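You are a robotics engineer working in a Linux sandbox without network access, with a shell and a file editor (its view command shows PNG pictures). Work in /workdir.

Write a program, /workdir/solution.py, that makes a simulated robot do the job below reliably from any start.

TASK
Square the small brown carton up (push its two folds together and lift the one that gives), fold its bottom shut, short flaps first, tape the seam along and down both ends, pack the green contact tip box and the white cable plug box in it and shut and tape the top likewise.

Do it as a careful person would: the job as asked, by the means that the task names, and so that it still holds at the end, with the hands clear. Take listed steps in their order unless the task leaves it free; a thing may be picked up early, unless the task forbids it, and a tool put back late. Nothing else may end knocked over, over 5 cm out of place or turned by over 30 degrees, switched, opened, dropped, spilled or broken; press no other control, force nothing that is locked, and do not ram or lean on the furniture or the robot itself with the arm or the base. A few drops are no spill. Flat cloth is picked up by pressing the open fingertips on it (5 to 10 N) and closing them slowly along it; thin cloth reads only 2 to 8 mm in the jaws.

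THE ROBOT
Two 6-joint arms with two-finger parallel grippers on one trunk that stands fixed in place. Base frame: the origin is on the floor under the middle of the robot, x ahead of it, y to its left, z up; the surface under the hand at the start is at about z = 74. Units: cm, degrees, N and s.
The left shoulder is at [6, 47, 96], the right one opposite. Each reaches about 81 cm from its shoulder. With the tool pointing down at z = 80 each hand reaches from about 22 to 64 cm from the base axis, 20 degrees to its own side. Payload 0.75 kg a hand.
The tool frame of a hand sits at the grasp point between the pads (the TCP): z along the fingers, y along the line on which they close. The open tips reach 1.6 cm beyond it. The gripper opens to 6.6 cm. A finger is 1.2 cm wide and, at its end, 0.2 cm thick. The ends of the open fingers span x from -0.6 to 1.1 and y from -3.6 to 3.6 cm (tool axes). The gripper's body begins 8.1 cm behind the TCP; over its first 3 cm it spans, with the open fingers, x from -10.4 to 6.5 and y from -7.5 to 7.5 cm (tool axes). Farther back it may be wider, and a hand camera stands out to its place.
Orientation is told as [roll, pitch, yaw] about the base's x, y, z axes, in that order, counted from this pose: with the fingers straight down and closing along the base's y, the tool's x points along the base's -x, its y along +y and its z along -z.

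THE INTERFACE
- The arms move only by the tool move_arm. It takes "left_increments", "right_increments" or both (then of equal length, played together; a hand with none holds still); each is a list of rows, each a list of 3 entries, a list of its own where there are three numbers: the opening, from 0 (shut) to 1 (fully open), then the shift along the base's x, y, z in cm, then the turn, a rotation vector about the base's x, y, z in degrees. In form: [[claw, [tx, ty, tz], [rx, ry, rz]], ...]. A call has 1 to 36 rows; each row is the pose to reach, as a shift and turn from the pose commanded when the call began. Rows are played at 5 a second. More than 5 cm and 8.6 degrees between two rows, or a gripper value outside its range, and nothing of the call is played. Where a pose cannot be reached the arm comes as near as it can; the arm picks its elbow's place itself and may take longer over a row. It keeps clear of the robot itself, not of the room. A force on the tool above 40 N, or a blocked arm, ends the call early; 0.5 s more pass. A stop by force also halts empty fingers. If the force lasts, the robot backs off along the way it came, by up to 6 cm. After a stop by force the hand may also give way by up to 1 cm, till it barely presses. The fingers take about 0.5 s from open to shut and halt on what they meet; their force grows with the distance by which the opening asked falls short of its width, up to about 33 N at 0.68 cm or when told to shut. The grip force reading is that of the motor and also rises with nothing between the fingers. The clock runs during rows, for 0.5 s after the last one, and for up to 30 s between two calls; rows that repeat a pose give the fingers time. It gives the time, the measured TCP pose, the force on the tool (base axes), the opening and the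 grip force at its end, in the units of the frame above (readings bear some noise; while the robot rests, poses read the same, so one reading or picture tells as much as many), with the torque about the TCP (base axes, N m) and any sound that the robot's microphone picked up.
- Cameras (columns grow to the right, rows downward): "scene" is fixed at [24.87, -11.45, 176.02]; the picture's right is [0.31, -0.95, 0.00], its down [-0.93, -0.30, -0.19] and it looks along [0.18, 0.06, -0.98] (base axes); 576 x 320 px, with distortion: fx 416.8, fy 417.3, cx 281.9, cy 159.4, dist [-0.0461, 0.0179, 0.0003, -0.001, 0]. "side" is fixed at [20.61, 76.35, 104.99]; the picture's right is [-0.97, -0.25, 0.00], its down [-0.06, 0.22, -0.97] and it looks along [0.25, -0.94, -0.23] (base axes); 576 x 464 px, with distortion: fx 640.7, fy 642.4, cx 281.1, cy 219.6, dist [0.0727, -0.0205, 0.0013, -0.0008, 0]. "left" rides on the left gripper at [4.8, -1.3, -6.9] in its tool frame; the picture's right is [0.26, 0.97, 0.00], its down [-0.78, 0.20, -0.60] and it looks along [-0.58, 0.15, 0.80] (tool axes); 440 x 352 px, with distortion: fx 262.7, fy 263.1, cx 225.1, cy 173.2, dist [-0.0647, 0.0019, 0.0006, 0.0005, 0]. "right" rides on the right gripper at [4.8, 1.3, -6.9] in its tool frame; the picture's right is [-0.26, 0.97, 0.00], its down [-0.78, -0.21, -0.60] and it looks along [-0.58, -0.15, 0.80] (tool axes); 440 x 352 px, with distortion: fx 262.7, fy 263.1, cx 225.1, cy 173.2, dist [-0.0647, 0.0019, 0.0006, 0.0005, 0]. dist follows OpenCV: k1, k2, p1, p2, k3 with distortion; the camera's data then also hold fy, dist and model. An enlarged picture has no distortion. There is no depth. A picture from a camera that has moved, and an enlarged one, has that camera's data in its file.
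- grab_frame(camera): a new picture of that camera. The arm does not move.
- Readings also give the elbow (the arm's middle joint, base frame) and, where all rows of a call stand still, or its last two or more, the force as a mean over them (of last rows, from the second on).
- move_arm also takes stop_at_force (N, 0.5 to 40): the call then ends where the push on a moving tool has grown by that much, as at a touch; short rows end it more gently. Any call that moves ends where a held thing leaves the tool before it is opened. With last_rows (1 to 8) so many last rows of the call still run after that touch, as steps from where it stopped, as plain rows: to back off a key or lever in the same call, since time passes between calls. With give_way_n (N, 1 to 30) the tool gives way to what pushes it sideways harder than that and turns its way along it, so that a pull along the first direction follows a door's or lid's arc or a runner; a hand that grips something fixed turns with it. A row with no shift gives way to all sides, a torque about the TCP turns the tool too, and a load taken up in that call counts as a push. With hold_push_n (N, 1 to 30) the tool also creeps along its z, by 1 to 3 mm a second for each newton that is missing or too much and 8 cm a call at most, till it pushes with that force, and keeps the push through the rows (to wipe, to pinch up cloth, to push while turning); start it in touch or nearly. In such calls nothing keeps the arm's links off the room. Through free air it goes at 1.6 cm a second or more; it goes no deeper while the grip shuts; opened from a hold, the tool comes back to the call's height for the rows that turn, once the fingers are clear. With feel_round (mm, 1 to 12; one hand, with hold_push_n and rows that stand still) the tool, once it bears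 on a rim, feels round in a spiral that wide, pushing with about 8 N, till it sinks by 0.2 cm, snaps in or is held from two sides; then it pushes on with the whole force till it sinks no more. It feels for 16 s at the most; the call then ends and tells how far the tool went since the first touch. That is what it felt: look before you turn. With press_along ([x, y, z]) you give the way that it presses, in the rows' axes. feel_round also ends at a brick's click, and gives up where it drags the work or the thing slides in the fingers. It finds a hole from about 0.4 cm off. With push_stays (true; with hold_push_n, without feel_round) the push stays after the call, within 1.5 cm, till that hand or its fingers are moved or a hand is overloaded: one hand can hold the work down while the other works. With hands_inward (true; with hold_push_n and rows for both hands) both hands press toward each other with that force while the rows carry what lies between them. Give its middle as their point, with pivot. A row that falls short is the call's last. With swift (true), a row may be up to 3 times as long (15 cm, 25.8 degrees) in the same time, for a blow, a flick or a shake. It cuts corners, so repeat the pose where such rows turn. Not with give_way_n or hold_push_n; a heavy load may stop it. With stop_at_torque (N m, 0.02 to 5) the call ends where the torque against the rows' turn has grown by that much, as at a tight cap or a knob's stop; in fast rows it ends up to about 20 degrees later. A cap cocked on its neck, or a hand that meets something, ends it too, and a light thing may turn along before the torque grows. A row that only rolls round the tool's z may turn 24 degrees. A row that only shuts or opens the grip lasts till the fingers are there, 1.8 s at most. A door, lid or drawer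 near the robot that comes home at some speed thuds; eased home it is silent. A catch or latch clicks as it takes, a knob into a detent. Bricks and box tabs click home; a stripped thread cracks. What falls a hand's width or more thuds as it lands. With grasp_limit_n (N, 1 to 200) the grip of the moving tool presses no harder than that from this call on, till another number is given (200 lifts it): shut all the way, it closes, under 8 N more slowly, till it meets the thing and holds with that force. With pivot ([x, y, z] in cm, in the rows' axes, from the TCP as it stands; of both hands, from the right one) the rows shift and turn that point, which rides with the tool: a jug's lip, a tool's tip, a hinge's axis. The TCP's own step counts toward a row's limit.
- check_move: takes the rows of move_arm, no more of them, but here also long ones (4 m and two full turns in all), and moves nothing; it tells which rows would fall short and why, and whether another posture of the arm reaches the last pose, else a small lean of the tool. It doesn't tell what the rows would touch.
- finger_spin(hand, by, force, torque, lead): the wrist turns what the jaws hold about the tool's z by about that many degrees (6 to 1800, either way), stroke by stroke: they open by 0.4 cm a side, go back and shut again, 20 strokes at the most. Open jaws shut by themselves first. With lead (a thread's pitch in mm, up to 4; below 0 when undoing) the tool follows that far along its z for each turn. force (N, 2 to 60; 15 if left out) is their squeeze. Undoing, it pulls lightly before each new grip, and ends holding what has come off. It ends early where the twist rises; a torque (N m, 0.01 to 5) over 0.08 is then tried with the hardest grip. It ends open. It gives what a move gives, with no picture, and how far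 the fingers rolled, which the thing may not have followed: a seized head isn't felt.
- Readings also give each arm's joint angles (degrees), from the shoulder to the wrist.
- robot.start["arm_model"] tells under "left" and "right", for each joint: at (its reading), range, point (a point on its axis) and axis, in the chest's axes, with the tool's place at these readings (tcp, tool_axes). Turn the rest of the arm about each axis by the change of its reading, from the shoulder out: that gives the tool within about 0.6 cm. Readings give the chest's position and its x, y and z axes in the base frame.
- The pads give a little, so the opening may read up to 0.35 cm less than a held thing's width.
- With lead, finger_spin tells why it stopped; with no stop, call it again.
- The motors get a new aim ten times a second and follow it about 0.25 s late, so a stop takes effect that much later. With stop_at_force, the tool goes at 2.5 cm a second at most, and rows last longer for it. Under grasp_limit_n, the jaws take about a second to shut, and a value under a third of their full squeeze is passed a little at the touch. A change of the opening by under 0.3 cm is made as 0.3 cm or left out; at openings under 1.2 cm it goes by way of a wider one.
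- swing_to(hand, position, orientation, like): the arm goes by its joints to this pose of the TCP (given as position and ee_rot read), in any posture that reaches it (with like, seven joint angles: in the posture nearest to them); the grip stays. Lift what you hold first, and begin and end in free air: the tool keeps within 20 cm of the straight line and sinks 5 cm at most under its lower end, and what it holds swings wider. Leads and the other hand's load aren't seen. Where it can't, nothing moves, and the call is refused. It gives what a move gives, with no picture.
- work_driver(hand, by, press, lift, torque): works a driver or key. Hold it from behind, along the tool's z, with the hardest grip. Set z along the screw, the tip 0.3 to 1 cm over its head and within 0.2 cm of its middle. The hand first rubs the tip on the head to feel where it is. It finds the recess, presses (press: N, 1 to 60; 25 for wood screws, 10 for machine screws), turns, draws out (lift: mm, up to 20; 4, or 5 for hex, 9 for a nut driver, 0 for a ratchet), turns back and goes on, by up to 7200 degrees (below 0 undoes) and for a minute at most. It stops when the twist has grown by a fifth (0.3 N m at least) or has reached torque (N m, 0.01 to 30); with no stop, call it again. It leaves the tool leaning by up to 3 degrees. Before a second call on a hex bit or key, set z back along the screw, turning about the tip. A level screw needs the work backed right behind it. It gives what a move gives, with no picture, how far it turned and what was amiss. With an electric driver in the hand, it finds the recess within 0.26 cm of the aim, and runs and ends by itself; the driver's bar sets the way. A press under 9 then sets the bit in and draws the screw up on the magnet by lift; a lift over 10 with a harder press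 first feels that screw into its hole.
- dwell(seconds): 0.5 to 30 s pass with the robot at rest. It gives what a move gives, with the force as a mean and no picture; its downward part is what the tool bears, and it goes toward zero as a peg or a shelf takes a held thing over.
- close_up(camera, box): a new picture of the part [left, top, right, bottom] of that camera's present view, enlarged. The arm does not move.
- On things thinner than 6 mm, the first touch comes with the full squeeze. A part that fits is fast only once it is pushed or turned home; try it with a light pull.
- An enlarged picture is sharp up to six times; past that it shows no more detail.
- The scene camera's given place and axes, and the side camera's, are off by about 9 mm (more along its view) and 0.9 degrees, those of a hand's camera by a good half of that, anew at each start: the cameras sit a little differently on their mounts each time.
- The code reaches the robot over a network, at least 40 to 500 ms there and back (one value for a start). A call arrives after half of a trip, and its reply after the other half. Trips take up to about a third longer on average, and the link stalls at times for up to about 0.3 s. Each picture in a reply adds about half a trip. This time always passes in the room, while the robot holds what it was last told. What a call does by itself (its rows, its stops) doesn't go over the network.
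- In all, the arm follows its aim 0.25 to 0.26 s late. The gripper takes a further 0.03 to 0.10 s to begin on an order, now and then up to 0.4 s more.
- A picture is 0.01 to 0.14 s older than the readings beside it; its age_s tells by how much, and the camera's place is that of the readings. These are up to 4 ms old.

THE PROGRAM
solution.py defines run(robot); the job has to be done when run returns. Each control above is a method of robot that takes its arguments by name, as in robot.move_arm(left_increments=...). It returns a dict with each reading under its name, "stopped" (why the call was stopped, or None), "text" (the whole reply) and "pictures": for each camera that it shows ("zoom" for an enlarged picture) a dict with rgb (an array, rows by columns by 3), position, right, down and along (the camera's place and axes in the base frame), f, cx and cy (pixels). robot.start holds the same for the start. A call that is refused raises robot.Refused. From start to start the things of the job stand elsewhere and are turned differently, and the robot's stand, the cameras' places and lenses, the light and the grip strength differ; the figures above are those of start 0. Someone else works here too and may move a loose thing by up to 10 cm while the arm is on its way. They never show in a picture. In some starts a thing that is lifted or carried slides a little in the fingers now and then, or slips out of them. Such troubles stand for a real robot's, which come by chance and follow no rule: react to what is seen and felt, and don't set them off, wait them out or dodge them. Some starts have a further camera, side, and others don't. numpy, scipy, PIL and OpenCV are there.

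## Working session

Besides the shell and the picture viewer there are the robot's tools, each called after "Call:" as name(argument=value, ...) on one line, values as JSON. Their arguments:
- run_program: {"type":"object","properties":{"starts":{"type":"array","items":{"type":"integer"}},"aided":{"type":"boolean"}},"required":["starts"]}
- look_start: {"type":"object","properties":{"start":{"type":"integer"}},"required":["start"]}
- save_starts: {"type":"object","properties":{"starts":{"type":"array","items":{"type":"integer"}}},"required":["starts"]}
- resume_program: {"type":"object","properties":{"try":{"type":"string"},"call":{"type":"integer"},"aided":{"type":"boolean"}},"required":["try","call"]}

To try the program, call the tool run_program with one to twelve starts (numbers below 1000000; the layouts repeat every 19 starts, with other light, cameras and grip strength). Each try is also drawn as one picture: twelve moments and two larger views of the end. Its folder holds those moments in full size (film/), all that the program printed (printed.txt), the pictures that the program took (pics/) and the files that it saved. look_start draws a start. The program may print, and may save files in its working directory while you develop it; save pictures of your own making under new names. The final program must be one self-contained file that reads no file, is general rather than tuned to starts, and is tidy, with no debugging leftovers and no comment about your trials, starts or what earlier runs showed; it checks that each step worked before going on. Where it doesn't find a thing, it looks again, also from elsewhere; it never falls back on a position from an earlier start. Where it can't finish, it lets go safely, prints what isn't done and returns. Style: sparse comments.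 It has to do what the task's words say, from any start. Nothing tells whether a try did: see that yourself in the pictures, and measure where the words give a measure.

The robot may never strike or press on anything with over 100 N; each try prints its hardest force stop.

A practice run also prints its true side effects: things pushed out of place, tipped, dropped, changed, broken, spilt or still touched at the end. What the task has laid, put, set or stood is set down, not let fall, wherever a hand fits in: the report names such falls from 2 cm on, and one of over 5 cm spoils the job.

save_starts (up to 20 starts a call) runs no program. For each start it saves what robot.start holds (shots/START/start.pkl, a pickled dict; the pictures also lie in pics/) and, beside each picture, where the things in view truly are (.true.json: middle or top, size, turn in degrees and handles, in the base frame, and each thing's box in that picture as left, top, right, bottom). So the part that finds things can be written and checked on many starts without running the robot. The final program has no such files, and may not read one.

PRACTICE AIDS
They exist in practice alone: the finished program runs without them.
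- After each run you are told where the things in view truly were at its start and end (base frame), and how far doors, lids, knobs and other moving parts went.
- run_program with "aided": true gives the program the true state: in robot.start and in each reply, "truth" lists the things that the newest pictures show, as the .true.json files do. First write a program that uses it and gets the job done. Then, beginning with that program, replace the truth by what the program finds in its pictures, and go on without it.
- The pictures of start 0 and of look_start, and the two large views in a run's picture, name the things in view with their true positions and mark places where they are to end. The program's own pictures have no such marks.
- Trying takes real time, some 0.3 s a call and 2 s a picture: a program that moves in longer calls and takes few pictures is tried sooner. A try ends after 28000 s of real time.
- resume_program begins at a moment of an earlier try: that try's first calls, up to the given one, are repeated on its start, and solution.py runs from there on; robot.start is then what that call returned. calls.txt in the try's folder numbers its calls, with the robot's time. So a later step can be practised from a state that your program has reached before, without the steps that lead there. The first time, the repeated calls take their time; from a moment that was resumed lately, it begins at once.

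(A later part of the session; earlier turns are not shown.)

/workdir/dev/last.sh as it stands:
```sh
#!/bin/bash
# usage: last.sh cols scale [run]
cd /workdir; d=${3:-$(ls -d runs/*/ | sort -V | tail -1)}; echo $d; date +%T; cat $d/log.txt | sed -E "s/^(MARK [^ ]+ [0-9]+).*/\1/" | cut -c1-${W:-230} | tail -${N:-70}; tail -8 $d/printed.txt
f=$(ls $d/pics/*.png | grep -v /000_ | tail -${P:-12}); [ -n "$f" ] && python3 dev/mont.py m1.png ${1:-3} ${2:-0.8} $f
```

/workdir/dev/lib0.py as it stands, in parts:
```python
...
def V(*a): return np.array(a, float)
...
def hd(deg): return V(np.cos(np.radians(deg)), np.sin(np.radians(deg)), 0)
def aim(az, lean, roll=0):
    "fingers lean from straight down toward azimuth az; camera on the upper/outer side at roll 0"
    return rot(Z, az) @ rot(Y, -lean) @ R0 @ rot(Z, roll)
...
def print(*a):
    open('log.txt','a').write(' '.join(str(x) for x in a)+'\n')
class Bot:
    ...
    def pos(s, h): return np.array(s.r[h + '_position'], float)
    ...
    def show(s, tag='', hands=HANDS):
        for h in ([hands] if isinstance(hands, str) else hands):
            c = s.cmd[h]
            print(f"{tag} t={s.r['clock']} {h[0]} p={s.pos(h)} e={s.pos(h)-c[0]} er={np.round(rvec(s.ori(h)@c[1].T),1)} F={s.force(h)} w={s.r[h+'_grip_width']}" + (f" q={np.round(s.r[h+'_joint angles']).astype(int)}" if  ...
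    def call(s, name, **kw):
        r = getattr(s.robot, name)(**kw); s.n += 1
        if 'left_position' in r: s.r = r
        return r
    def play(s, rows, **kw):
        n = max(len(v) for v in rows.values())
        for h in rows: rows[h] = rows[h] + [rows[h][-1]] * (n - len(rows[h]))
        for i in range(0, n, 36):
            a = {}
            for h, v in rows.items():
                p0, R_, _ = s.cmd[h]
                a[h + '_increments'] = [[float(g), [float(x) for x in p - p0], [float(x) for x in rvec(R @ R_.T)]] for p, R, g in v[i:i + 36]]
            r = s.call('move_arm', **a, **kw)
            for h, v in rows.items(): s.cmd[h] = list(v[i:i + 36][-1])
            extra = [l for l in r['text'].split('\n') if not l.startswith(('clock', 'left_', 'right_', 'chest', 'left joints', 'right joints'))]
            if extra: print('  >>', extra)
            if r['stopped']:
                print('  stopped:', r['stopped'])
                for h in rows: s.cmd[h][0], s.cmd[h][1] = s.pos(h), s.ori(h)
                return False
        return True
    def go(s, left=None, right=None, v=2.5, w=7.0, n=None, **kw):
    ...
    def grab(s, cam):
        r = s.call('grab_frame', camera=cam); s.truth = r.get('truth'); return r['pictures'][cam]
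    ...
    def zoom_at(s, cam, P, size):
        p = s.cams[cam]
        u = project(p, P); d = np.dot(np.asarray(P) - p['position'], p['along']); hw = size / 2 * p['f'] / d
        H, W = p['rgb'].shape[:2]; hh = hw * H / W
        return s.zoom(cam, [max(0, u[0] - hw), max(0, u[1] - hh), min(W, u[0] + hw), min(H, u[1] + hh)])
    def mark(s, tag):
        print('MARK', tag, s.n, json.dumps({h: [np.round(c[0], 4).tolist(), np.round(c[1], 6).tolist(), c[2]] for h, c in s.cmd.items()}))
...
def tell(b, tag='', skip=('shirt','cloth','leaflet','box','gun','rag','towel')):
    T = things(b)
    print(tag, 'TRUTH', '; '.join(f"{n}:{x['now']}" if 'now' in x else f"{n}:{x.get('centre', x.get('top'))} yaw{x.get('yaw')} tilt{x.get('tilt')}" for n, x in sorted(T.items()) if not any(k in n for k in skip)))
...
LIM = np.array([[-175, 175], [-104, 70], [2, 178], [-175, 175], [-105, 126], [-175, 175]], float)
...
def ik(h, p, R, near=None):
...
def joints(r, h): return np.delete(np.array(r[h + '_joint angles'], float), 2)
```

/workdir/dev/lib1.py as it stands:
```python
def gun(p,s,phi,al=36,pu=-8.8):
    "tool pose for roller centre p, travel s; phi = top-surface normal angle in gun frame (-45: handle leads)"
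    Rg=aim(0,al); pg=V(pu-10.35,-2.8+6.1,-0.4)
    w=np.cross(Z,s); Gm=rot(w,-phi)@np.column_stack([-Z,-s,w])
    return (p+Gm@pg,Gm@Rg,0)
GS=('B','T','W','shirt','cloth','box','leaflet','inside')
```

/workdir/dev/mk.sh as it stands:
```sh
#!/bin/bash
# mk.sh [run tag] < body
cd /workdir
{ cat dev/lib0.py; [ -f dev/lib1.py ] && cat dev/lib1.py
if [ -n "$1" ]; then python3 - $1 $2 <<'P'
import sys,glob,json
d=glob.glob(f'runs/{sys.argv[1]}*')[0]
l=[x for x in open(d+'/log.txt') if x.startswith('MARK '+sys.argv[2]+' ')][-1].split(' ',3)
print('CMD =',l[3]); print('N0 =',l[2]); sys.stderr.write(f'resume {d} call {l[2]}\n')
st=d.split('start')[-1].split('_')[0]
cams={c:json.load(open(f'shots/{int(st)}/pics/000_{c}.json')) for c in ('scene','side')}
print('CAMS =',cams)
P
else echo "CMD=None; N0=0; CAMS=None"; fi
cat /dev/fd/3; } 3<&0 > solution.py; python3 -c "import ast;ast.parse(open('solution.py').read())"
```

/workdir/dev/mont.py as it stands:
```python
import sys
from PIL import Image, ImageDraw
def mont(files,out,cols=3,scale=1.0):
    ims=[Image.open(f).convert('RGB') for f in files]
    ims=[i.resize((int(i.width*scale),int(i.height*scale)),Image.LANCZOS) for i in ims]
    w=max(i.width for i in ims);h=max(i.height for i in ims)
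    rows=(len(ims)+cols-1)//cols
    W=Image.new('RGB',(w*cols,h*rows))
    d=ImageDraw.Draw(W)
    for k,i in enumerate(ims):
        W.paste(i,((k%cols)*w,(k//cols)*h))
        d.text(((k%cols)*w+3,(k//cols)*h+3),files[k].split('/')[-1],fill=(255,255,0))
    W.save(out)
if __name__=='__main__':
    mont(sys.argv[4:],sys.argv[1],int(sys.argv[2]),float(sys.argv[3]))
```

```bash
cd /workdir; python3 - <<'E'
s=open('dev/lib0.py').read()
s=s.replace("""        for i in range(0, n, 36):
            a = {}""","""        for h, v in rows.items():
            q = joints(s.r, h); bad = None
            for k, (p, R, g) in enumerate(v):
                q2 = ik(h, p, R, q)
                if q2 is None: bad = (k, 'reach'); break
                if (q2 < LIM[:, 0]).any() or (q2 > LIM[:, 1]).any(): bad = (k, 'limit', np.round(q2)); break
                if np.abs(q2 - q).max() > 25: bad = (k, 'jump', np.round(q), np.round(q2))
                q = q2
            if bad: print('  IK?', h, bad)
        for i in range(0, n, 36):
            a = {}""")
open('dev/lib0.py','w').write(s)
E
dev/mk.sh 006 held <<'E'
def run(robot):
    b=Bot(robot); b.showq=True
    s=hd(180); p0=V(58,-30,0); ph=-30
    b.go(left=(V(45,-13,80),aim(-57,45),0.5),right=gun(p0+Z*82,s,ph),w=5); b.show()
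    b.go(left=(V(45,-13,74),),v=1); b.show('','left')
    for z in (77,75,74.5):
        b.go(right=gun(p0+Z*z,s,ph),v=0.5); b.show(z,'right')
    b.zoom_at('side',p0+Z*77,30); tell(b,skip=GS)
    b.mark('down')
    for d in (2,4,8,12):
        b.go(right=gun(p0+Z*74.5+s*d,s,ph),v=0.5); b.show(d,'right')
        if d in (4,12): b.zoom_at('side',p0+Z*77+s*4,30); tell(b,skip=GS)
    b.mark('laid')
    b.go(right=gun(p0+Z*82+s*14,s,ph),v=0.5); b.show('lift','right')
    b.zoom_at('side',p0+Z*77+s*6,30); tell(b,skip=GS)
    b.go(right=gun(p0+Z*82+s*18,s,ph),v=0.5); b.show('lift','right')
    b.zoom_at('side',p0+Z*77+s*6,30); tell(b,skip=GS)
E
```

```text
resume runs/006_start17 call 10
```

Call:
resume_program(try="006_start17", call=10, aided=true)

```text
start 17: the program ran to its end; ended at 47 s after 16 calls; force stops 0; side effects: sp carton left is still touched; sp gun is still touched; picture: runs/008_start17/film.png
truly, at the start (base frame, cm): small brown carton middle [50.1, -22.5, 74.2], turned -84.0 degrees; green contact tip box middle [42.6, 16.6, 75.7], turned -147.0 degrees; small brown carton inside top [45.7, -23.0, 82.8], turned -84.0 degrees; white cable plug box middle [57.3, 8.2, 76.2], turned 55.0 degrees; small brown carton left bottom flap middle [40.8, -20.0, 74.9], turned to 0.0 degrees (shut 90.0, open 0.0); small brown carton front bottom flap middle [40.8, -23.5, 74.2], turned to 0.0 degrees (shut 90.0, open 0.0); small brown carton left wall middle [49.8, -19.0, 74.9], turned to 2.0 degrees (shut 90.0, open 0.0); small brown carton back bottom flap middle [42.6, -40.4, 75.2], turned to 0.0 degrees (shut 90.0, open 0.0); small brown carton back wall middle [51.9, -39.4, 75.2], turned to 178.0 degrees (shut 90.0, open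 0.0); small brown carton left top flap middle [58.7, -18.1, 74.9], turned to 0.0 degrees (shut 90.0, open 0.0); small brown carton right bottom flap middle [43.3, -43.8, 74.5], turned to -0.0 degrees (shut 90.0, open 0.0); small brown carton front top flap middle [59.5, -21.5, 74.2], turned to 0.0 degrees (shut 90.0, open 0.0); small brown carton right wall middle [52.3, -42.9, 74.5], turned to 2.0 degrees (shut 90.0, open 0.0); small brown carton back top flap middle [61.2, -38.4, 75.2], turned to 0.0 degrees (shut 90.0, open 0.0); red tape gun middle [52.0, -57.3, 76.9], turned -10.0 degrees
truly, at the end (base frame, cm): small brown carton middle [50.3, -22.3, 74.2], turned -85.0 degrees; green contact tip box middle [42.6, 16.6, 75.7], turned -147.0 degrees; small brown carton inside top [45.8, -22.7, 82.8], turned -85.0 degrees; white cable plug box middle [57.3, 8.2, 76.2], turned 55.0 degrees; small brown carton left wall middle [50.0, -18.8, 74.9], turned to 2.0 degrees (shut 90.0, open 0.0); small brown carton left bottom flap middle [41.0, -19.5, 74.8], turned to 0.0 degrees (shut 90.0, open 0.0); red tape gun middle [37.2, -28.8, 95.0], turned 4.0 degrees; small brown carton front bottom flap middle [40.9, -23.1, 74.2], turned to 0.0 degrees (shut 90.0, open 0.0); small brown carton left top flap middle [59.0, -18.0, 74.8], turned to 0.2 degrees (shut 90.0, open 0.0); small brown carton front top flap middle [59.6, -21.5, 74.2], turned to 0.0 degrees (shut 90.0, open 0.0); small brown carton back wall middle [51.7, -39.2, 75.2], turned to 178.0 degrees (shut 90.0, open 0.0); small brown carton back bottom flap middle [42.4, -40.0, 75.2], turned to 0.0 degrees (shut 90.0, open 0.0); small brown carton back top flap middle [61.1, -38.4, 75.1], turned to 0.4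 degrees (shut 90.0, open 0.0); small brown carton right wall middle [52.0, -42.7, 74.5], turned to 2.0 degrees (shut 90.0, open 0.0); small brown carton right bottom flap middle [43.0, -43.5, 74.5], turned to -0.0 degrees (shut 90.0, open 0.0); small brown carton right top flap middle [61.0, -42.0, 74.5], turned to -0.1 degrees (shut 90.0, open 0.0)
truly, parts that move: small brown carton left bottom flap turns from 90 (shut) to 0 (open) degrees: 0 at the start, 0 to 0 on the way, 0 at the end; small brown carton front bottom flap turns from 90 (shut) to 0 (open) degrees: 0 at the start, 0 to 0 on the way, 0 at the end; small brown carton left wall turns from 90 (shut) to 0 (open) degrees: 2 at the start, 2 to 2 on the way, 2 at the end; small brown carton back bottom flap turns from 90 (shut) to 0 (open) degrees: 0 at the start, 0 to 0 on the way, 0 at the end; small brown carton back wall turns from 90 (shut) to 0 (open) degrees: 178 at the start, 178 to 178 on the way, 178 at the end; small brown carton left top flap turns from 90 (shut) to 0 (open) degrees: 0 at the start, 0 to 0.3 on the way, 0.2 at the end; small brown carton right bottom flap turns from 90 (shut) to 0 (open) degrees: -0 at the start, -0 to -0 on the way, -0 at the end; small brown carton front top flap turns from 90 (shut) to 0 (open) degrees: 0 at the start, 0 to 0 on the way, 0 at the end
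```

```bash
cd /workdir; P=5 dev/last.sh 3 0.8
```

```text
runs/008_start17/
22:47:13
 t=23.9 l p=[ 44.61 -12.68  79.77] e=[-0.39  0.32 -0.23] er=[ 0.1  1.1 -0.9] F=[-5.7  7.4  2.7] w=3.3 q=[57 62  0 50  4 24 -4]
 t=23.9 r p=[ 50.86 -29.64  99.87] e=[-0.42 -0.04 -0.36] er=[-1.1  1.5 -1. ] F=[-6.8  0.2 -3.6] w=2.16 q=[  2  12   0 104  67  58  42]
 t=25.8 l p=[ 44.99 -13.07  75.86] e=[-0.01 -0.07  1.86] er=[-1.5 -0.5 -1.2] F=[-4.6  7.1 10.1] w=3.3 q=[57 67  0 48  5 19 -5]
77 t=28.6 r p=[ 51.25 -29.57  96.03] e=[-0.03  0.03  0.8 ] er=[-0.8 -0.7 -0.5] F=[-0.3  0.2  4.3] w=2.16 q=[  2  16   0 107  73  55  31]
75 t=30.1 r p=[ 51.51 -29.5   94.97] e=[0.23 0.1  1.74] er=[-0.6 -2.8 -0.2] F=[0.5 0.  9.8] w=2.25 q=[  2  18   0 108  76  55  26]
74.5 t=31.1 r p=[ 51.56 -29.47  94.55] e=[0.28 0.13 1.82] er=[-0.4 -3.  -0.2] F=[-0.1 -1.2 10.1] w=2.28 q=[  2  18   0 108  77  54  25]
 TRUTH c:[50.3, -22.3, 74.2] yaw-85.0 tilt0; red tape gun:[56.2, -27.9, 90.7] yaw6.0 tilt90
MARK down 16
2 t=33.0 r p=[ 49.67 -29.42  93.51] e=[0.39 0.18 0.78] er=[-0.8 -2.5  0.1] F=[5.9 0.6 6.2] w=2.46 q=[  2  17   0 113  78  54  22]
4 t=34.6 r p=[ 47.67 -29.54  93.42] e=[0.39 0.06 0.69] er=[-0.9 -2.3  0.1] F=[5.9 0.2 4.5] w=2.49 q=[  2  14   0 118  79  53  20]
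 TRUTH c:[50.3, -22.3, 74.2] yaw-85.0 tilt0; red tape gun:[52.5, -28.0, 90.2] yaw4.0 tilt87
8 t=37.3 r p=[ 43.65 -29.7   93.39] e=[ 0.37 -0.1   0.66] er=[-0.9 -2.  -0.1] F=[ 5.9 -0.7  4.1] w=2.49 q=[  2   8   0 127  82  53  16]
12 t=39.6 r p=[ 39.58 -29.58  93.31] e=[0.3  0.02 0.58] er=[-0.9 -1.8 -0.1] F=[ 5.6 -0.2  3.7] w=2.49 q=[  3   2   0 135  84  52  13]
 TRUTH c:[50.3, -22.3, 74.2] yaw-85.0 tilt0; red tape gun:[44.5, -28.1, 90.2] yaw4.0 tilt87
MARK laid 22
lift t=43.9 r p=[ 37.18 -29.83  99.15] e=[-0.1  -0.23 -1.08] er=[-1.3  2.9 -1.4] F=[ 1.7 -0.5 -8.5] w=2.16 q=[  3 -10   0 134  71  55  36]
 TRUTH c:[50.3, -22.3, 74.2] yaw-85.0 tilt0; red tape gun:[41.1, -28.9, 94.2] yaw3.0 tilt90
lift t=46.6 r p=[ 33.33 -29.66  99.89] e=[ 0.05 -0.06 -0.34] er=[-1.1  1.9 -1. ] F=[ 5.6 -0.3 -5.1] w=2.16 q=[  4 -19   0 140  71  55  38]
 TRUTH c:[50.3, -22.3, 74.2] yaw-85.0 tilt0; red tape gun:[37.2, -28.8, 95.0] yaw4.0 tilt90
```

View /workdir/m1.png

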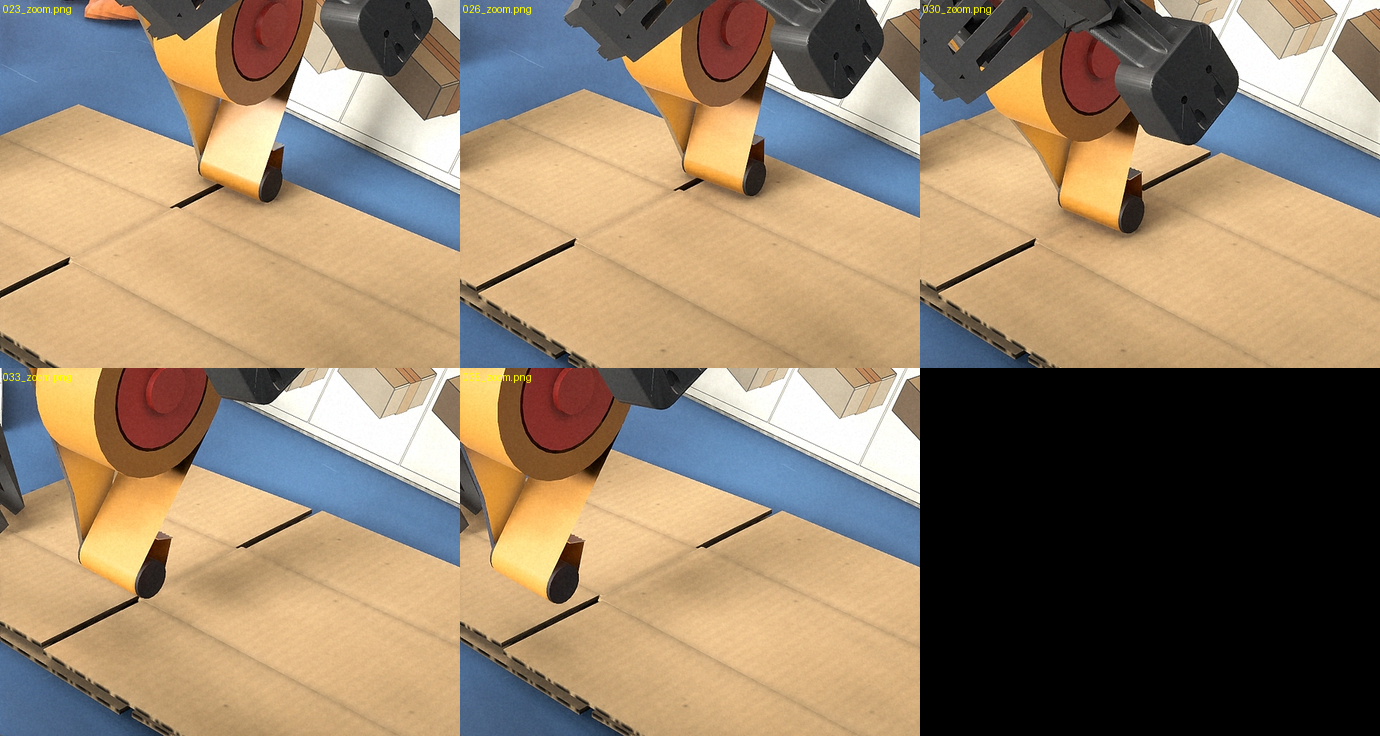

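```bash
cd /workdir; dev/mk.sh 008 down <<'E'
def run(robot):
    b=Bot(robot); b.showq=True
    s=hd(180); p0=V(58,-30,0); ph=-30
    b.go(right=gun(p0+Z*80,s,ph))
    p0=V(48,-35,0); ph=36
    b.go(right=gun(p0+Z*80,s,ph),w=5); b.show('','right')
    for z in (77,75,74):
        b.go(right=gun(p0+Z*z,s,ph),v=0.5); b.show(z,'right')
    b.zoom_at('side',p0+Z*77,30); tell(b,skip=GS)
    for d in (3,8):
        b.go(right=gun(p0+Z*74+s*d,s,ph-d*3),v=0.5); b.show(d,'right')
        b.zoom_at('side',p0+Z*77+s*4,30); tell(b,skip=GS)
    b.go(right=gun(p0+Z*82+s*8,s,0),v=0.5); b.show('lift','right')
    b.zoom_at('side',p0+Z*77+s*4,30); tell(b,skip=GS)
    b.go(right=gun(p0+Z*73+s*8,s,0),v=0.5); b.show('down','right')
    b.go(right=gun(p0+Z*73-s*4,s,0),v=0.5); b.show('back','right')
    b.zoom_at('side',p0+Z*77+s*2,30); tell(b,skip=GS)
E
```

```text
resume runs/008_start17 call 16
```

Call:
resume_program(try="008_start17", call=16, aided=true)

```text
start 17: the program ran to its end; ended at 65 s after 15 calls; force stops 0; side effects: sp carton left is still touched; sp gun is still touched; picture: runs/009_start17/film.png
truly, at the start (base frame, cm): small brown carton middle [50.1, -22.5, 74.2], turned -84.0 degrees; green contact tip box middle [42.6, 16.6, 75.7], turned -147.0 degrees; small brown carton inside top [45.7, -23.0, 82.8], turned -84.0 degrees; white cable plug box middle [57.3, 8.2, 76.2], turned 55.0 degrees; small brown carton left bottom flap middle [40.8, -20.0, 74.9], turned to 0.0 degrees (shut 90.0, open 0.0); small brown carton front bottom flap middle [40.8, -23.5, 74.2], turned to 0.0 degrees (shut 90.0, open 0.0); small brown carton left wall middle [49.8, -19.0, 74.9], turned to 2.0 degrees (shut 90.0, open 0.0); small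 brown carton back bottom flap middle [42.6, -40.4, 75.2], turned to 0.0 degrees (shut 90.0, open 0.0); small brown carton back wall middle [51.9, -39.4, 75.2], turned to 178.0 degrees (shut 90.0, open 0.0); small brown carton left top flap middle [58.7, -18.1, 74.9], turned to 0.0 degrees (shut 90.0, open 0.0); small brown carton right bottom flap middle [43.3, -43.8, 74.5], turned to -0.0 degrees (shut 90.0, open 0.0); small brown carton front top flap middle [59.5, -21.5, 74.2], turned to 0.0 degrees (shut 90.0, open 0.0); small brown carton right wall middle [52.3, -42.9, 74.5], turned to 2.0 degrees (shut 90.0, open 0.0); small brown carton back top flap middle [61.2, -38.4, 75.2], turned to 0.0 degrees (shut 90.0, open 0.0); red tape gun middle [52.0, -57.3, 76.9], turned -10.0 degrees
truly, at the end (base frame, cm): small brown carton middle [54.0, -19.7, 74.2], turned -66.0 degrees; green contact tip box middle [42.6, 16.6, 75.7], turned -147.0 degrees; small brown carton inside top [49.9, -21.5, 82.9], turned -66.0 degrees; white cable plug box middle [57.3, 8.2, 76.2], turned 55.0 degrees; small brown carton left bottom flap middle [44.3, -20.1, 74.9], turned to 0.0 degrees (shut 90.0, open 0.0); red tape gun middle [52.6, -34.7, 87.5], turned -149.0 degrees; small brown carton left wall middle [52.5, -16.5, 74.9], turned to 2.0 degrees (shut 90.0, open 0.0); small brown carton front bottom flap middle [45.4, -23.5, 74.2], turned to 0.1 degrees (shut 90.0, open 0.0); small brown carton left top flap middle [60.7, -12.8, 74.9], turned to 0.1 degrees (shut 90.0, open 0.0); small brown carton front top flap middle [62.5, -15.9, 74.2], turned to 0.1 degrees (shut 90.0, open 0.0); small brown carton back bottom flap middle [52.3, -39.0, 75.1], turned to 0.7 degrees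 (shut 90.0, open 0.0); small brown carton back wall middle [60.9, -35.2, 75.2], turned to 178.0 degrees (shut 90.0, open 0.0); small brown carton right bottom flap middle [54.1, -42.1, 74.5], turned to -0.3 degrees (shut 90.0, open 0.0); small brown carton right wall middle [62.3, -38.4, 74.5], turned to 2.0 degrees (shut 90.0, open 0.0); small brown carton back top flap middle [69.4, -31.4, 75.2], turned to -0.6 degrees (shut 90.0, open 0.0); small brown carton right top flap middle [70.5, -34.8, 74.5], turned to -0.0 degrees (shut 90.0, open 0.0)
truly, parts that move: small brown carton left bottom flap turns from 90 (shut) to 0 (open) degrees: 0 at the start, 0 to 0 on the way, 0 at the end; small brown carton front bottom flap turns from 90 (shut) to 0 (open) degrees: 0 at the start, 0 to 0.1 on the way, 0.1 at the end; small brown carton left wall turns from 90 (shut) to 0 (open) degrees: 2 at the start, 2 to 2 on the way, 2 at the end; small brown carton back bottom flap turns from 90 (shut) to 0 (open) degrees: 0 at the start, 0 to 0.7 on the way, 0.7 at the end; small brown carton back wall turns from 90 (shut) to 0 (open) degrees: 178 at the start, 178 to 178 on the way, 178 at the end; small brown carton left top flap turns from 90 (shut) to 0 (open) degrees: 0 at the start, 0 to 0.3 on the way, 0.1 at the end; small brown carton right bottom flap turns from 90 (shut) to 0 (open) degrees: -0 at the start, -0.3 to -0 on the way, -0.3 at the end; small brown carton front top flap turns from 90 (shut) to 0 (open) degrees: 0 at the start, 0 to 0.1 on the way, 0.1 at the end
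```

```bash
cd /workdir; P=5 dev/last.sh 3 0.7
```

```text
runs/009_start17/
22:48:40
  IK? right (12, 'reach')
  >> ['right hand out of reach, approached as far as the arm can: row 13 (row 13: joint 2 at its end (1 is at the shoulder); short by 0.9 cm and 4.0 degrees)']
 t=36.2 r p=[ 60.42 -33.96  95.76] e=[-1.51  0.64  2.21] er=[ -1.8 -10.5   0.2] F=[-11.1   0.9   0.3] w=2.16 q=[ -3  66   0  16  57 111 116]
  IK? right (0, 'reach')
77 t=38.1 r p=[ 60.19 -33.84  91.15] e=[-1.74  0.76  0.6 ] er=[-1.7 -5.6 -0.8] F=[-2.8 -0.5  3. ] w=2.31 q=[ -3  67   0  24  56 108 114]
  IK? right (0, 'reach')
75 t=39.7 r p=[ 60.22 -33.78  90.41] e=[-1.71  0.82  1.86] er=[-0.8 -6.  -1.1] F=[-10.9   0.2   9. ] w=2.4 q=[ -3  66   0  27  56 107 111]
  IK? right (0, 'reach')
74 t=40.8 r p=[ 60.42 -33.64  90.33] e=[-1.51  0.96  2.78] er=[-0.1 -7.  -1.2] F=[ 8.8 -1.7 19.1] w=2.46 q=[ -3  67   0  27  56 106 110]
 TRUTH c:[50.3, -22.3, 74.2] yaw-85.0 tilt0; red tape gun:[57.4, -33.6, 84.1] yaw-178.0 tilt88
  IK? right (0, 'reach')
3 t=44.3 r p=[ 55.02 -33.55  90.25] e=[-1.61  1.05  0.69] er=[-0.6 -3.9 -2.5] F=[8.6 0.9 8.4] w=2.64 q=[-3 45  0 68 53 90 90]
 TRUTH c:[50.3, -22.3, 74.2] yaw-85.0 tilt0; red tape gun:[52.1, -33.7, 84.3] yaw-177.0 tilt83
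8 t=49.4 r p=[ 45.84 -33.85  92.99] e=[-1.37  0.75  0.94] er=[-0.7 -7.  -1.6] F=[ 8.2 -0.1  6.2] w=2.61 q=[ -4  20   0 105  56  74  64]
 TRUTH c:[50.3, -22.3, 74.2] yaw-85.0 tilt0; red tape gun:[44.9, -33.9, 86.8] yaw-174.0 tilt86
lift t=54.5 r p=[ 41.89 -34.   100.74] e=[-1.41  0.6  -0.41] er=[-1.4 -6.2 -0.4] F=[ 6.2 -0.8 -4.6] w=2.19 q=[ -5   3   0 112  56  75  62]
 TRUTH c:[50.3, -22.3, 74.2] yaw-85.0 tilt0; red tape gun:[43.6, -33.4, 94.3] yaw24.0 tilt91
down t=59.2 r p=[ 42.52 -33.35  96.71] e=[-0.78  1.25  4.56] er=[  1.8 -11.4  -2.7] F=[ 0.9  1.2 31.9] w=2.37 q=[ -5   6   0 119  65  67  48]
back t=64.8 r p=[ 53.15 -33.84  93.07] e=[-2.15  0.76  0.92] er=[-0.6 -4.8 -2.6] F=[-12.   -0.5   6. ] w=3.0 q=[-4 28  0 91 58 71 61]
 TRUTH c:[54.0, -19.7, 74.2] yaw-66.0 tilt0; red tape gun:[52.6, -34.7, 87.5] yaw-149.0 tilt76
```

View /workdir/m1.png

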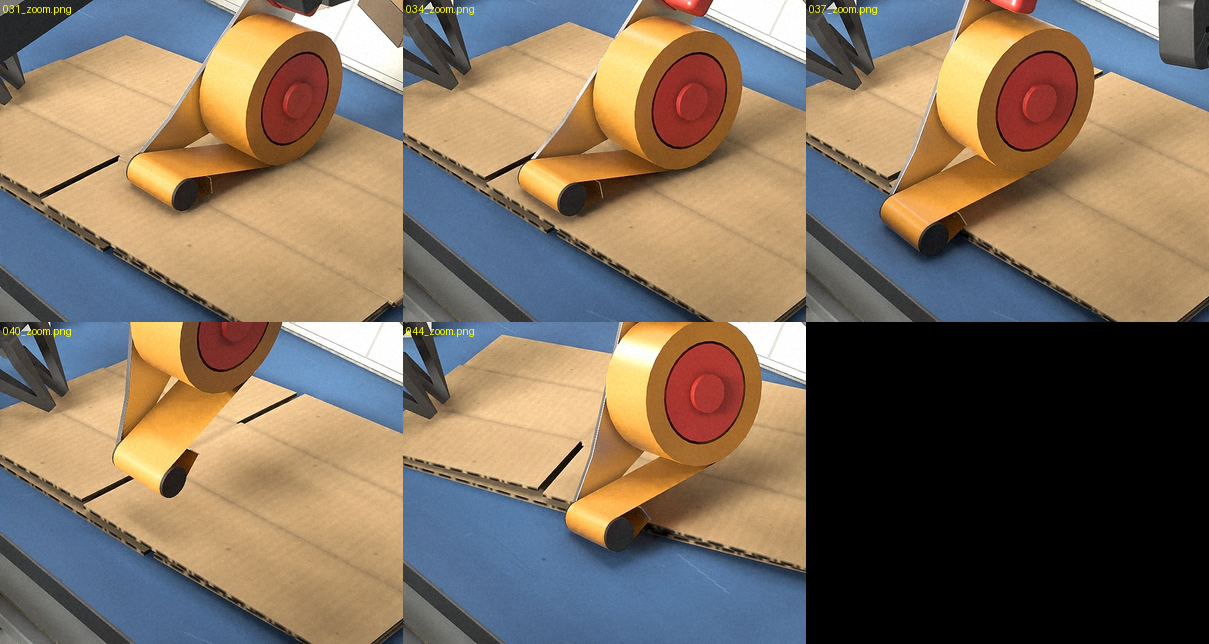

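```bash
cd /workdir; dev/mk.sh <<'E'
def run(robot):
    b=Bot(robot)
    C=V(49.6,-18.6,74); a=hd(-81)
    FL=C-12*a; FR=C+29*a
    RL=aim(-81,45); RR=aim(99,10)
    b.go(left=(FL-2.5*a+Z*12,RL,0.8),right=(FR+2*a+Z*12,RR,0.8))
    b.go(left=(FL-2.5*a+Z*0.8,),right=(FR+2*a+Z*1.2,)); b.show()
    b.go(left=(FL+0.0*a+Z*0.6,),right=(FR-0.5*a+Z*1.3,),v=0.5); b.show()
    b.grab('side'); tell(b)
    b.go(right=(FR-2*a+Z*1.5,),v=0.5); b.show()
    b.mark('pressed')
    H=C+12*a
    def arc(t,d): 
        return H+a*(17*np.cos(np.radians(t))-d)+Z*(1.5+17*np.sin(np.radians(t)))
    b.go(right=[(arc(t,2),) for t in (4,8)],v=1); b.show()
    b.grab('side'); tell(b)
    b.go(right=[(arc(t,2),) for t in (12,16)],v=1); b.show()
    b.grab('side'); tell(b)
    b.go(right=[(arc(t,1),) for t in (20,25,30)],v=1); b.show()
    b.grab('side'); tell(b)
    def wall(t,r=12): 
        t=np.radians(t)
        return H+a*(r*np.cos(t)+1.0)+Z*(1.0+r*np.sin(t))
    b.go(right=[(wall(40,15),aim(99,25)),(wall(50,13),aim(99,45)),(wall(60),aim(99,60))],v=1); b.show()
    b.grab('side'); tell(b)
    b.go(right=[(wall(t),) for t in (70,80,90)],v=1); b.show()
    b.grab('side'); tell(b)
    b.mark('90')
    b.go(right=[(wall(70,13)+a*5,)],v=1); b.show()
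    b.grab('side'); tell(b)
    b.call('dwell',seconds=10)
    b.grab('side'); tell(b)
E
```

```text
(no output)
```

Call:
run_program(starts=[14], aided=true)

```text
start 14: the program ran to its end; ended at 34 s after 19 calls; force stops 0; side effects: sp carton right is still touched; sp carton left is still touched; picture: runs/010_start14/film.png
truly, at the start (base frame, cm): small brown carton middle [49.6, -18.6, 74.2], turned -81.0 degrees; green contact tip box middle [44.0, 16.5, 75.7], turned -127.0 degrees; small brown carton inside top [45.2, -19.3, 82.8], turned -81.0 degrees; white cable plug box middle [58.8, 11.3, 76.2], turned 82.0 degrees; small brown carton back bottom flap middle [43.0, -36.8, 75.2], turned to 0.0 degrees (shut 90.0, open 0.0); small brown carton right bottom flap middle [44.0, -40.2, 74.5], turned to -0.0 degrees (shut 90.0, open 0.0); small brown carton back wall middle [52.3, -35.3, 75.2], turned to 178.0 degrees (shut 90.0, open 0.0); small brown carton front bottom flap middle [40.3, -20.1, 74.2], turned to 0.0 degrees (shut 90.0, open 0.0); small brown carton left bottom flap middle [40.1, -16.5, 74.9], turned to 0.0 degrees (shut 90.0, open 0.0); small brown carton left wall middle [49.0, -15.1, 74.9], turned to 2.0 degrees (shut 90.0, open 0.0); small brown carton back top flap middle [61.5, -33.8, 75.2], turned to 0.0 degrees (shut 90.0, open 0.0); small brown carton front top flap middle [58.8, -17.1, 74.2], turned to 0.0 degrees (shut 90.0, open 0.0); small brown carton left top flap middle [57.9, -13.7, 74.9], turned to 0.0 degrees (shut 90.0, open 0.0); folded orange t-shirt middle [56.0, 41.6, 76.9], turned -89.0 degrees; folded orange t-shirt middle [56.6, 40.8, 74.9], turned -91.0 degrees; red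 tape gun middle [51.3, -61.6, 76.9], turned 18.0 degrees
truly, at the end (base frame, cm): green contact tip box middle [44.0, 16.5, 75.7], turned -127.0 degrees; small brown carton inside top [46.4, -14.9, 85.7], turned -84.0 degrees; white cable plug box middle [58.8, 11.3, 76.2], turned 82.0 degrees; small brown carton left wall middle [50.7, -13.2, 77.1], turned to 2.0 degrees (shut 90.0, open 0.0); small brown carton right wall middle [53.0, -36.4, 83.2], turned to 2.0 degrees (shut 90.0, open 0.0); small brown carton left top flap middle [59.7, -12.3, 77.1], turned to 0.0 degrees (shut 90.0, open 0.0); small brown carton right bottom flap middle [44.1, -37.2, 83.2], turned to -0.0 degrees (shut 90.0, open 0.0); small brown carton back wall middle [52.7, -32.8, 82.9], turned to 178.0 degrees (shut 90.0, open 0.0); small brown carton left bottom flap middle [41.8, -14.1, 77.1], turned to 0.0 degrees (shut 90.0, open 0.0); small brown carton right top flap middle [62.0, -35.5, 83.2], turned to -0.0 degrees (shut 90.0, open 0.0); small brown carton front top flap middle [60.4, -15.8, 77.4], turned to 0.0 degrees (shut 90.0, open 0.0); small brown carton back bottom flap middle [43.3, -33.7, 82.9], turned to 0.0 degrees (shut 90.0, open 0.0); small brown carton front bottom flap middle [41.7, -17.7, 77.4], turned to 0.1 degrees (shut 90.0, open 0.0); small brown carton back top flap middle [62.0, -31.9, 82.9], turned to 0.0 degrees (shut 90.0, open 0.0); red tape gun middle [51.3, -61.6, 76.9], turned 18.0 degrees; carton leaflet middle [81.6, -25.8, 87.3], turned -75.0 degrees
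truly, parts that move: small brown carton back bottom flap turns from 90 (shut) to 0 (open) degrees: 0 at the start, 0 to 0 on the way, 0 at the end; small brown carton right bottom flap turns from 90 (shut) to 0 (open) degrees: -0 at the start, -0 to -0 on the way, -0 at the end; small brown carton back wall turns from 90 (shut) to 0 (open) degrees: 178 at the start, 178 to 178 on the way, 178 at the end; small brown carton front bottom flap turns from 90 (shut) to 0 (open) degrees: 0 at the start, 0 to 0.1 on the way, 0.1 at the end; small brown carton left bottom flap turns from 90 (shut) to 0 (open) degrees: 0 at the start, 0 to 0 on the way, 0 at the end; small brown carton left wall turns from 90 (shut) to 0 (open) degrees: 2 at the start, 2 to 2 on the way, 2 at the end; small brown carton back top flap turns from 90 (shut) to 0 (open) degrees: 0 at the start, 0 to 0 on the way, 0 at the end; small brown carton front top flap turns from 90 (shut) to 0 (open) degrees: 0 at the start, 0 to 0 on the way, 0 at the end
```

```bash
cd /workdir; P=8 dev/last.sh 4 0.7
```

```text
runs/010_start14/
22:50:00
 t=8.3 l p=[47.54 -4.05 75.76] e=[0.21 0.23 0.96] er=[-0.6 -0.2  0.3] F=[-13.1  16.9  19. ] w=5.25
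 t=8.3 r p=[ 54.23 -49.29  75.78] e=[-0.22 -0.07  0.58] er=[0.8 1.  0.1] F=[ 0.4 -1.2  5.1] w=5.28
 t=10.1 l p=[48.91 -5.84 75.76] e=[1.19 0.91 1.16] er=[-0.9 -0.6  1.6] F=[-6.9 15.4 16. ] w=5.28
 t=10.1 r p=[ 54.19 -48.53  75.76] e=[ 0.13 -1.78  0.46] er=[ 0.2  0.7 -1.9] F=[ 4.7 -9.3  9.8] w=5.26
 TRUTH backB:0.0; backT:0.0; backW:178.0; frontB:0.0; frontT:0.0; inside:[45.3, -19.8, 82.8] yaw-81.0 tiltNone; leftB:0.0; leftT:0.0; leftW:2.0; rightB:-0.0
 t=11.5 l p=[48.9  -5.88 75.77] e=[1.18 0.87 1.17] er=[-0.9 -0.6  1.5] F=[-7.5 16.7 14.7] w=5.3
 t=11.5 r p=[ 54.1  -48.43  75.75] e=[ 0.28 -3.16  0.25] er=[-0.6  0.4 -2.4] F=[ 14.  -19.7   5.9] w=5.29
MARK pressed 5
 t=12.9 l p=[48.91 -5.87 75.77] e=[1.19 0.88 1.17] er=[-0.9 -0.6  1.5] F=[-7.2 15.9 14.1] w=5.32
 t=12.9 r p=[ 53.53 -48.46  76.74] e=[-0.27 -3.36 -1.13] er=[-0.8  1.7 -3.3] F=[ 10.2 -19.   -3.1] w=5.33
 TRUTH backB:0.0; backT:0.0; backW:178.0; frontB:0.1; frontT:0.0; inside:[45.1, -19.6, 83.1] yaw-82.0 tiltNone; leftB:0.0; leftT:0.0; leftW:2.0; rightB:0.0
 t=14.4 l p=[48.91 -5.87 75.77] e=[1.19 0.88 1.17] er=[-0.9 -0.6  1.4] F=[-7.9 16.4 13.9] w=5.32
 t=14.4 r p=[ 53.41 -48.34  78.94] e=[-0.31 -3.72 -1.25] er=[-0.9  2.  -3.5] F=[  5.1 -20.1  -2.3] w=5.33
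 TRUTH backB:0.0; backT:0.0; backW:178.0; frontB:0.1; frontT:0.0; inside:[45.0, -19.1, 83.7] yaw-82.0 tiltNone; leftB:0.0; leftT:0.0; leftW:2.0; rightB:0.0
 t=16.3 l p=[48.92 -5.87 75.77] e=[1.2  0.88 1.17] er=[-0.9 -0.6  1.3] F=[-6.1 15.8 14.2] w=5.33
 t=16.3 r p=[ 53.29 -47.78  82.85] e=[-0.33 -3.77 -1.15] er=[-1.2  2.1 -3.5] F=[  2.2 -20.   -1. ] w=5.32
 TRUTH backB:0.0; backT:0.0; backW:178.0; frontB:0.1; frontT:0.0; inside:[44.8, -18.2, 84.8] yaw-82.0 tiltNone; leftB:0.0; leftT:0.0; leftW:2.0; rightB:0.0
  >> ['stops so far: 1', 'stopped in row 9 (right hand): the arm was blocked (hand on something outside); the commanded pose is now the measured one']
  stopped: stopped in row 9 (right hand): the arm was blocked (hand on something outside); the commanded pose is now the measured one
 t=18.8 l p=[48.98 -5.75 75.79] e=[1.26 1.   1.19] er=[-0.9 -0.5  1.3] F=[-2.1  3.5  2.4] w=5.3
 t=18.8 r p=[ 53.19 -48.19  84.68] e=[0. 0. 0.] er=[0. 0. 0.] F=[ 6.6 -3.4 -2.5] w=5.3
 TRUTH backB:0.0; backT:0.0; backW:178.0; frontB:0.1; frontT:0.0; inside:[44.8, -17.5, 85.3] yaw-82.0 tiltNone; leftB:0.0; leftT:0.0; leftW:2.0; rightB:0.0
  >> ['stops so far: 2', 'stopped in row 11 (right hand): the arm was blocked (hand on something outside); the commanded pose is now the measured one']
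  stopped: stopped in row 11 (right hand): the arm was blocked (hand on something outside); the commanded pose is now the measured one
 t=21.5 l p=[49.82 -4.88 75.83] e=[2.1  1.87 1.23] er=[-0.8 -0.6  1.5] F=[ 0.7 -0.4  0.2] w=5.3
 t=21.5 r p=[ 53.33 -47.4   86.08] e=[0. 0. 0.] er=[0. 0. 0.] F=[-2.1  0.6  0. ] w=5.3
 TRUTH backB:0.0; backT:0.0; backW:178.0; frontB:0.1; frontT:0.0; inside:[45.5, -16.3, 85.6] yaw-83.0 tiltNone; leftB:0.0; leftT:0.0; leftW:2.0; rightB:-0.0
MARK 90 15
  >> ['stops so far: 2']
 t=23.6 l p=[50.76 -4.02 75.8 ] e=[3.04 2.73 1.2 ] er=[-0.5 -0.9  2.1] F=[-2.7 13.7  6.9] w=5.33
 t=23.6 r p=[ 53.56 -46.58  86.52] e=[ 0.45 -5.81 -0.7 ] er=[-2.1 -0.4 -4.3] F=[  6.6 -25.6   2.9] w=5.25
 TRUTH backB:0.0; backT:0.0; backW:178.0; frontB:0.1; frontT:0.0; inside:[46.2, -15.2, 85.7] yaw-84.0 tiltNone; leftB:0.0; leftT:0.0; leftW:2.0; rightB:-0.0
 TRUTH backB:0.0; backT:0.0; backW:178.0; frontB:0.1; frontT:0.0; inside:[46.4, -14.9, 85.7] yaw-84.0 tiltNone; leftB:0.0; leftT:0.0; leftW:2.0; rightB:-0.0
```

View /workdir/m1.png

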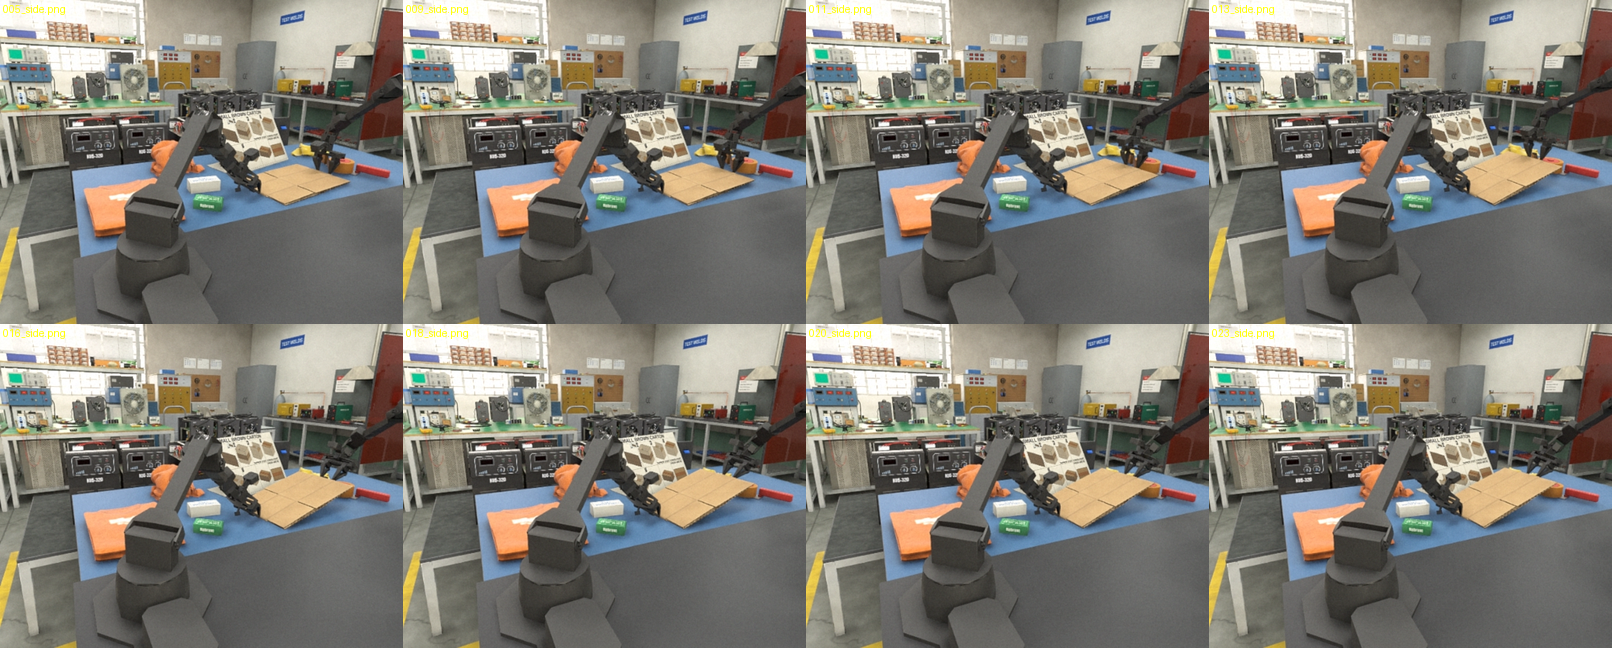

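```bash
cd /workdir
dev/mk.sh <<'E'
def run(robot):
    b=Bot(robot); b.n=22
    b.cmd['left'][2]=1; b.cmd['right'][2]=1
    a=hd(-88)
    b.go(right=(b.pos('right')+a*4,),left=(b.pos('left')-Z*0.3,),v=1); b.show()
    b.grab('side'); tell(b)
    b.call('dwell',seconds=5)
    b.grab('side'); tell(b)
    C=V(47.4,-6.6,74); FL=C-12*a; H=C+12*a
    b.go(left=(FL+X*2-1.5*a+Z*3.5,aim(-90,35),0.3),v=1)
    b.go(left=(FL+X*2-1.5*a+Z*2.5,aim(-90,55),0.3),v=1); b.show()
    b.go(right=(H+a*18+Z*7,aim(90,30),1))
    b.go(right=(H+a*14+Z*6,aim(90,55),1))
    b.grab('side'); tell(b)
    def wall(t,r=12): 
        t=np.radians(t)
        return H+a*(r*np.cos(t)+1.5)+Z*(r*np.sin(t))
    for t in (45,60,75,90,100):
        b.go(right=(wall(t),aim(90,65)),v=1); b.show(t)
        b.grab('side'); tell(b)
    b.mark('90')
    b.go(right=[(wall(70,13)+a*5,)],v=1); b.show()
    b.grab('side'); tell(b)
    b.call('dwell',seconds=10)
    b.grab('side'); tell(b)
E
```

```text
(no output)
```

Call:
resume_program(try="004_start0", call=22, aided=true)

```text
start 0: the program ran to its end; ended at 55 s after 23 calls; force stops 0; side effects: none; picture: runs/011_start0/film.png
truly, at the start (base frame, cm): small brown carton middle [46.1, -7.1, 74.2], turned -90.0 degrees; green contact tip box middle [40.8, 17.8, 75.7], turned 77.0 degrees; small brown carton inside top [41.7, -7.1, 82.8], turned -90.0 degrees; white cable plug box middle [56.5, 21.0, 76.2], turned -20.0 degrees; small brown carton left bottom flap middle [37.1, -3.7, 74.9], turned to 0.0 degrees (shut 90.0, open 0.0); small brown carton left wall middle [46.1, -3.6, 74.9], turned to 2.0 degrees (shut 90.0, open 0.0); small brown carton front bottom flap middle [36.8, -7.2, 74.2], turned to 0.0 degrees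 (shut 90.0, open 0.0); small brown carton back bottom flap middle [36.9, -24.2, 75.2], turned to 0.0 degrees (shut 90.0, open 0.0); small brown carton left top flap middle [55.1, -3.5, 74.9], turned to 0.0 degrees (shut 90.0, open 0.0); folded orange t-shirt middle [51.0, 46.6, 76.9], turned -89.0 degrees; folded orange t-shirt middle [51.6, 45.8, 74.9], turned -91.0 degrees; small brown carton back wall middle [46.3, -24.1, 75.2], turned to 178.0 degrees (shut 90.0, open 0.0); small brown carton front top flap middle [55.5, -7.1, 74.2], turned to 0.0 degrees (shut 90.0, open 0.0)
truly, at the end (base frame, cm): small brown carton middle [47.4, -6.7, 74.2], turned -86.0 degrees; green contact tip box middle [40.8, 17.8, 75.7], turned 77.0 degrees; small brown carton inside top [43.0, -7.0, 82.8], turned -86.0 degrees; white cable plug box middle [56.5, 21.0, 76.2], turned -20.0 degrees; small brown carton left wall middle [47.2, -3.2, 75.3], turned to 4.7 degrees (shut 90.0, open 0.0); small brown carton back wall middle [48.4, -23.6, 76.0], turned to 175.3 degrees (shut 90.0, open 0.0); small brown carton left top flap middle [56.2, -2.6, 75.3], turned to 0.0 degrees (shut 90.0, open 0.0); small brown carton back bottom flap middle [39.1, -24.2, 76.0], turned to 0.0 degrees (shut 90.0, open 0.0); small brown carton back top flap middle [57.8, -23.0, 76.0], turned to 0.0 degrees (shut 90.0, open 0.0); small brown carton front top flap middle [56.8, -6.1, 74.2], turned to 0.0 degrees (shut 90.0, open 0.0); small brown carton left bottom flap middle [38.2, -3.7, 75.3], turned to 0.0 degrees (shut 90.0, open 0.0); small brown carton front bottom flap middle [38.0, -7.3, 74.2], turned to 0.0 degrees (shut 90.0, open 0.0); red tape gun middle [46.1, -54.4, 76.9], turned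 8.0 degrees; carton leaflet middle [75.2, -23.2, 87.3], turned -93.0 degrees; orange t-shirt middle [80.7, 20.8, 78.4], its own corners (two of the hem, then the upper outer ends) [[71.3, 20.0, 74.3], [81.7, 22.7, 74.2], [72.6, 7.9, 75.2], [73.8, 26.7, 74.1]], the middle of its top edge [91.7, 17.6, 74.4], 12% lying open; folded orange t-shirt middle [51.6, 45.8, 74.9], turned -91.0 degrees
truly, parts that move: small brown carton left bottom flap turns from 90 (shut) to 0 (open) degrees: 0 at the start, 0 to 0 on the way, 0 at the end; small brown carton left wall turns from 90 (shut) to 0 (open) degrees: 2 at the start, 2 to 42.8 on the way, 4.7 at the end; small brown carton front bottom flap turns from 90 (shut) to 0 (open) degrees: 0 at the start, 0 to 0.1 on the way, 0 at the end; small brown carton back bottom flap turns from 90 (shut) to 0 (open) degrees: 0 at the start, 0 to 0 on the way, 0 at the end; small brown carton left top flap turns from 90 (shut) to 0 (open) degrees: 0 at the start, 0 to 0 on the way, 0 at the end; small brown carton back wall turns from 90 (shut) to 0 (open) degrees: 178 at the start, 137.2 to 178 on the way, 175.3 at the end; small brown carton front top flap turns from 90 (shut) to 0 (open) degrees: 0 at the start, 0 to 0 on the way, 0 at the end; small brown carton back top flap turns from 90 (shut) to 0 (open) degrees: 0 at the start, 0 to 0 on the way, 0 at the end
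```

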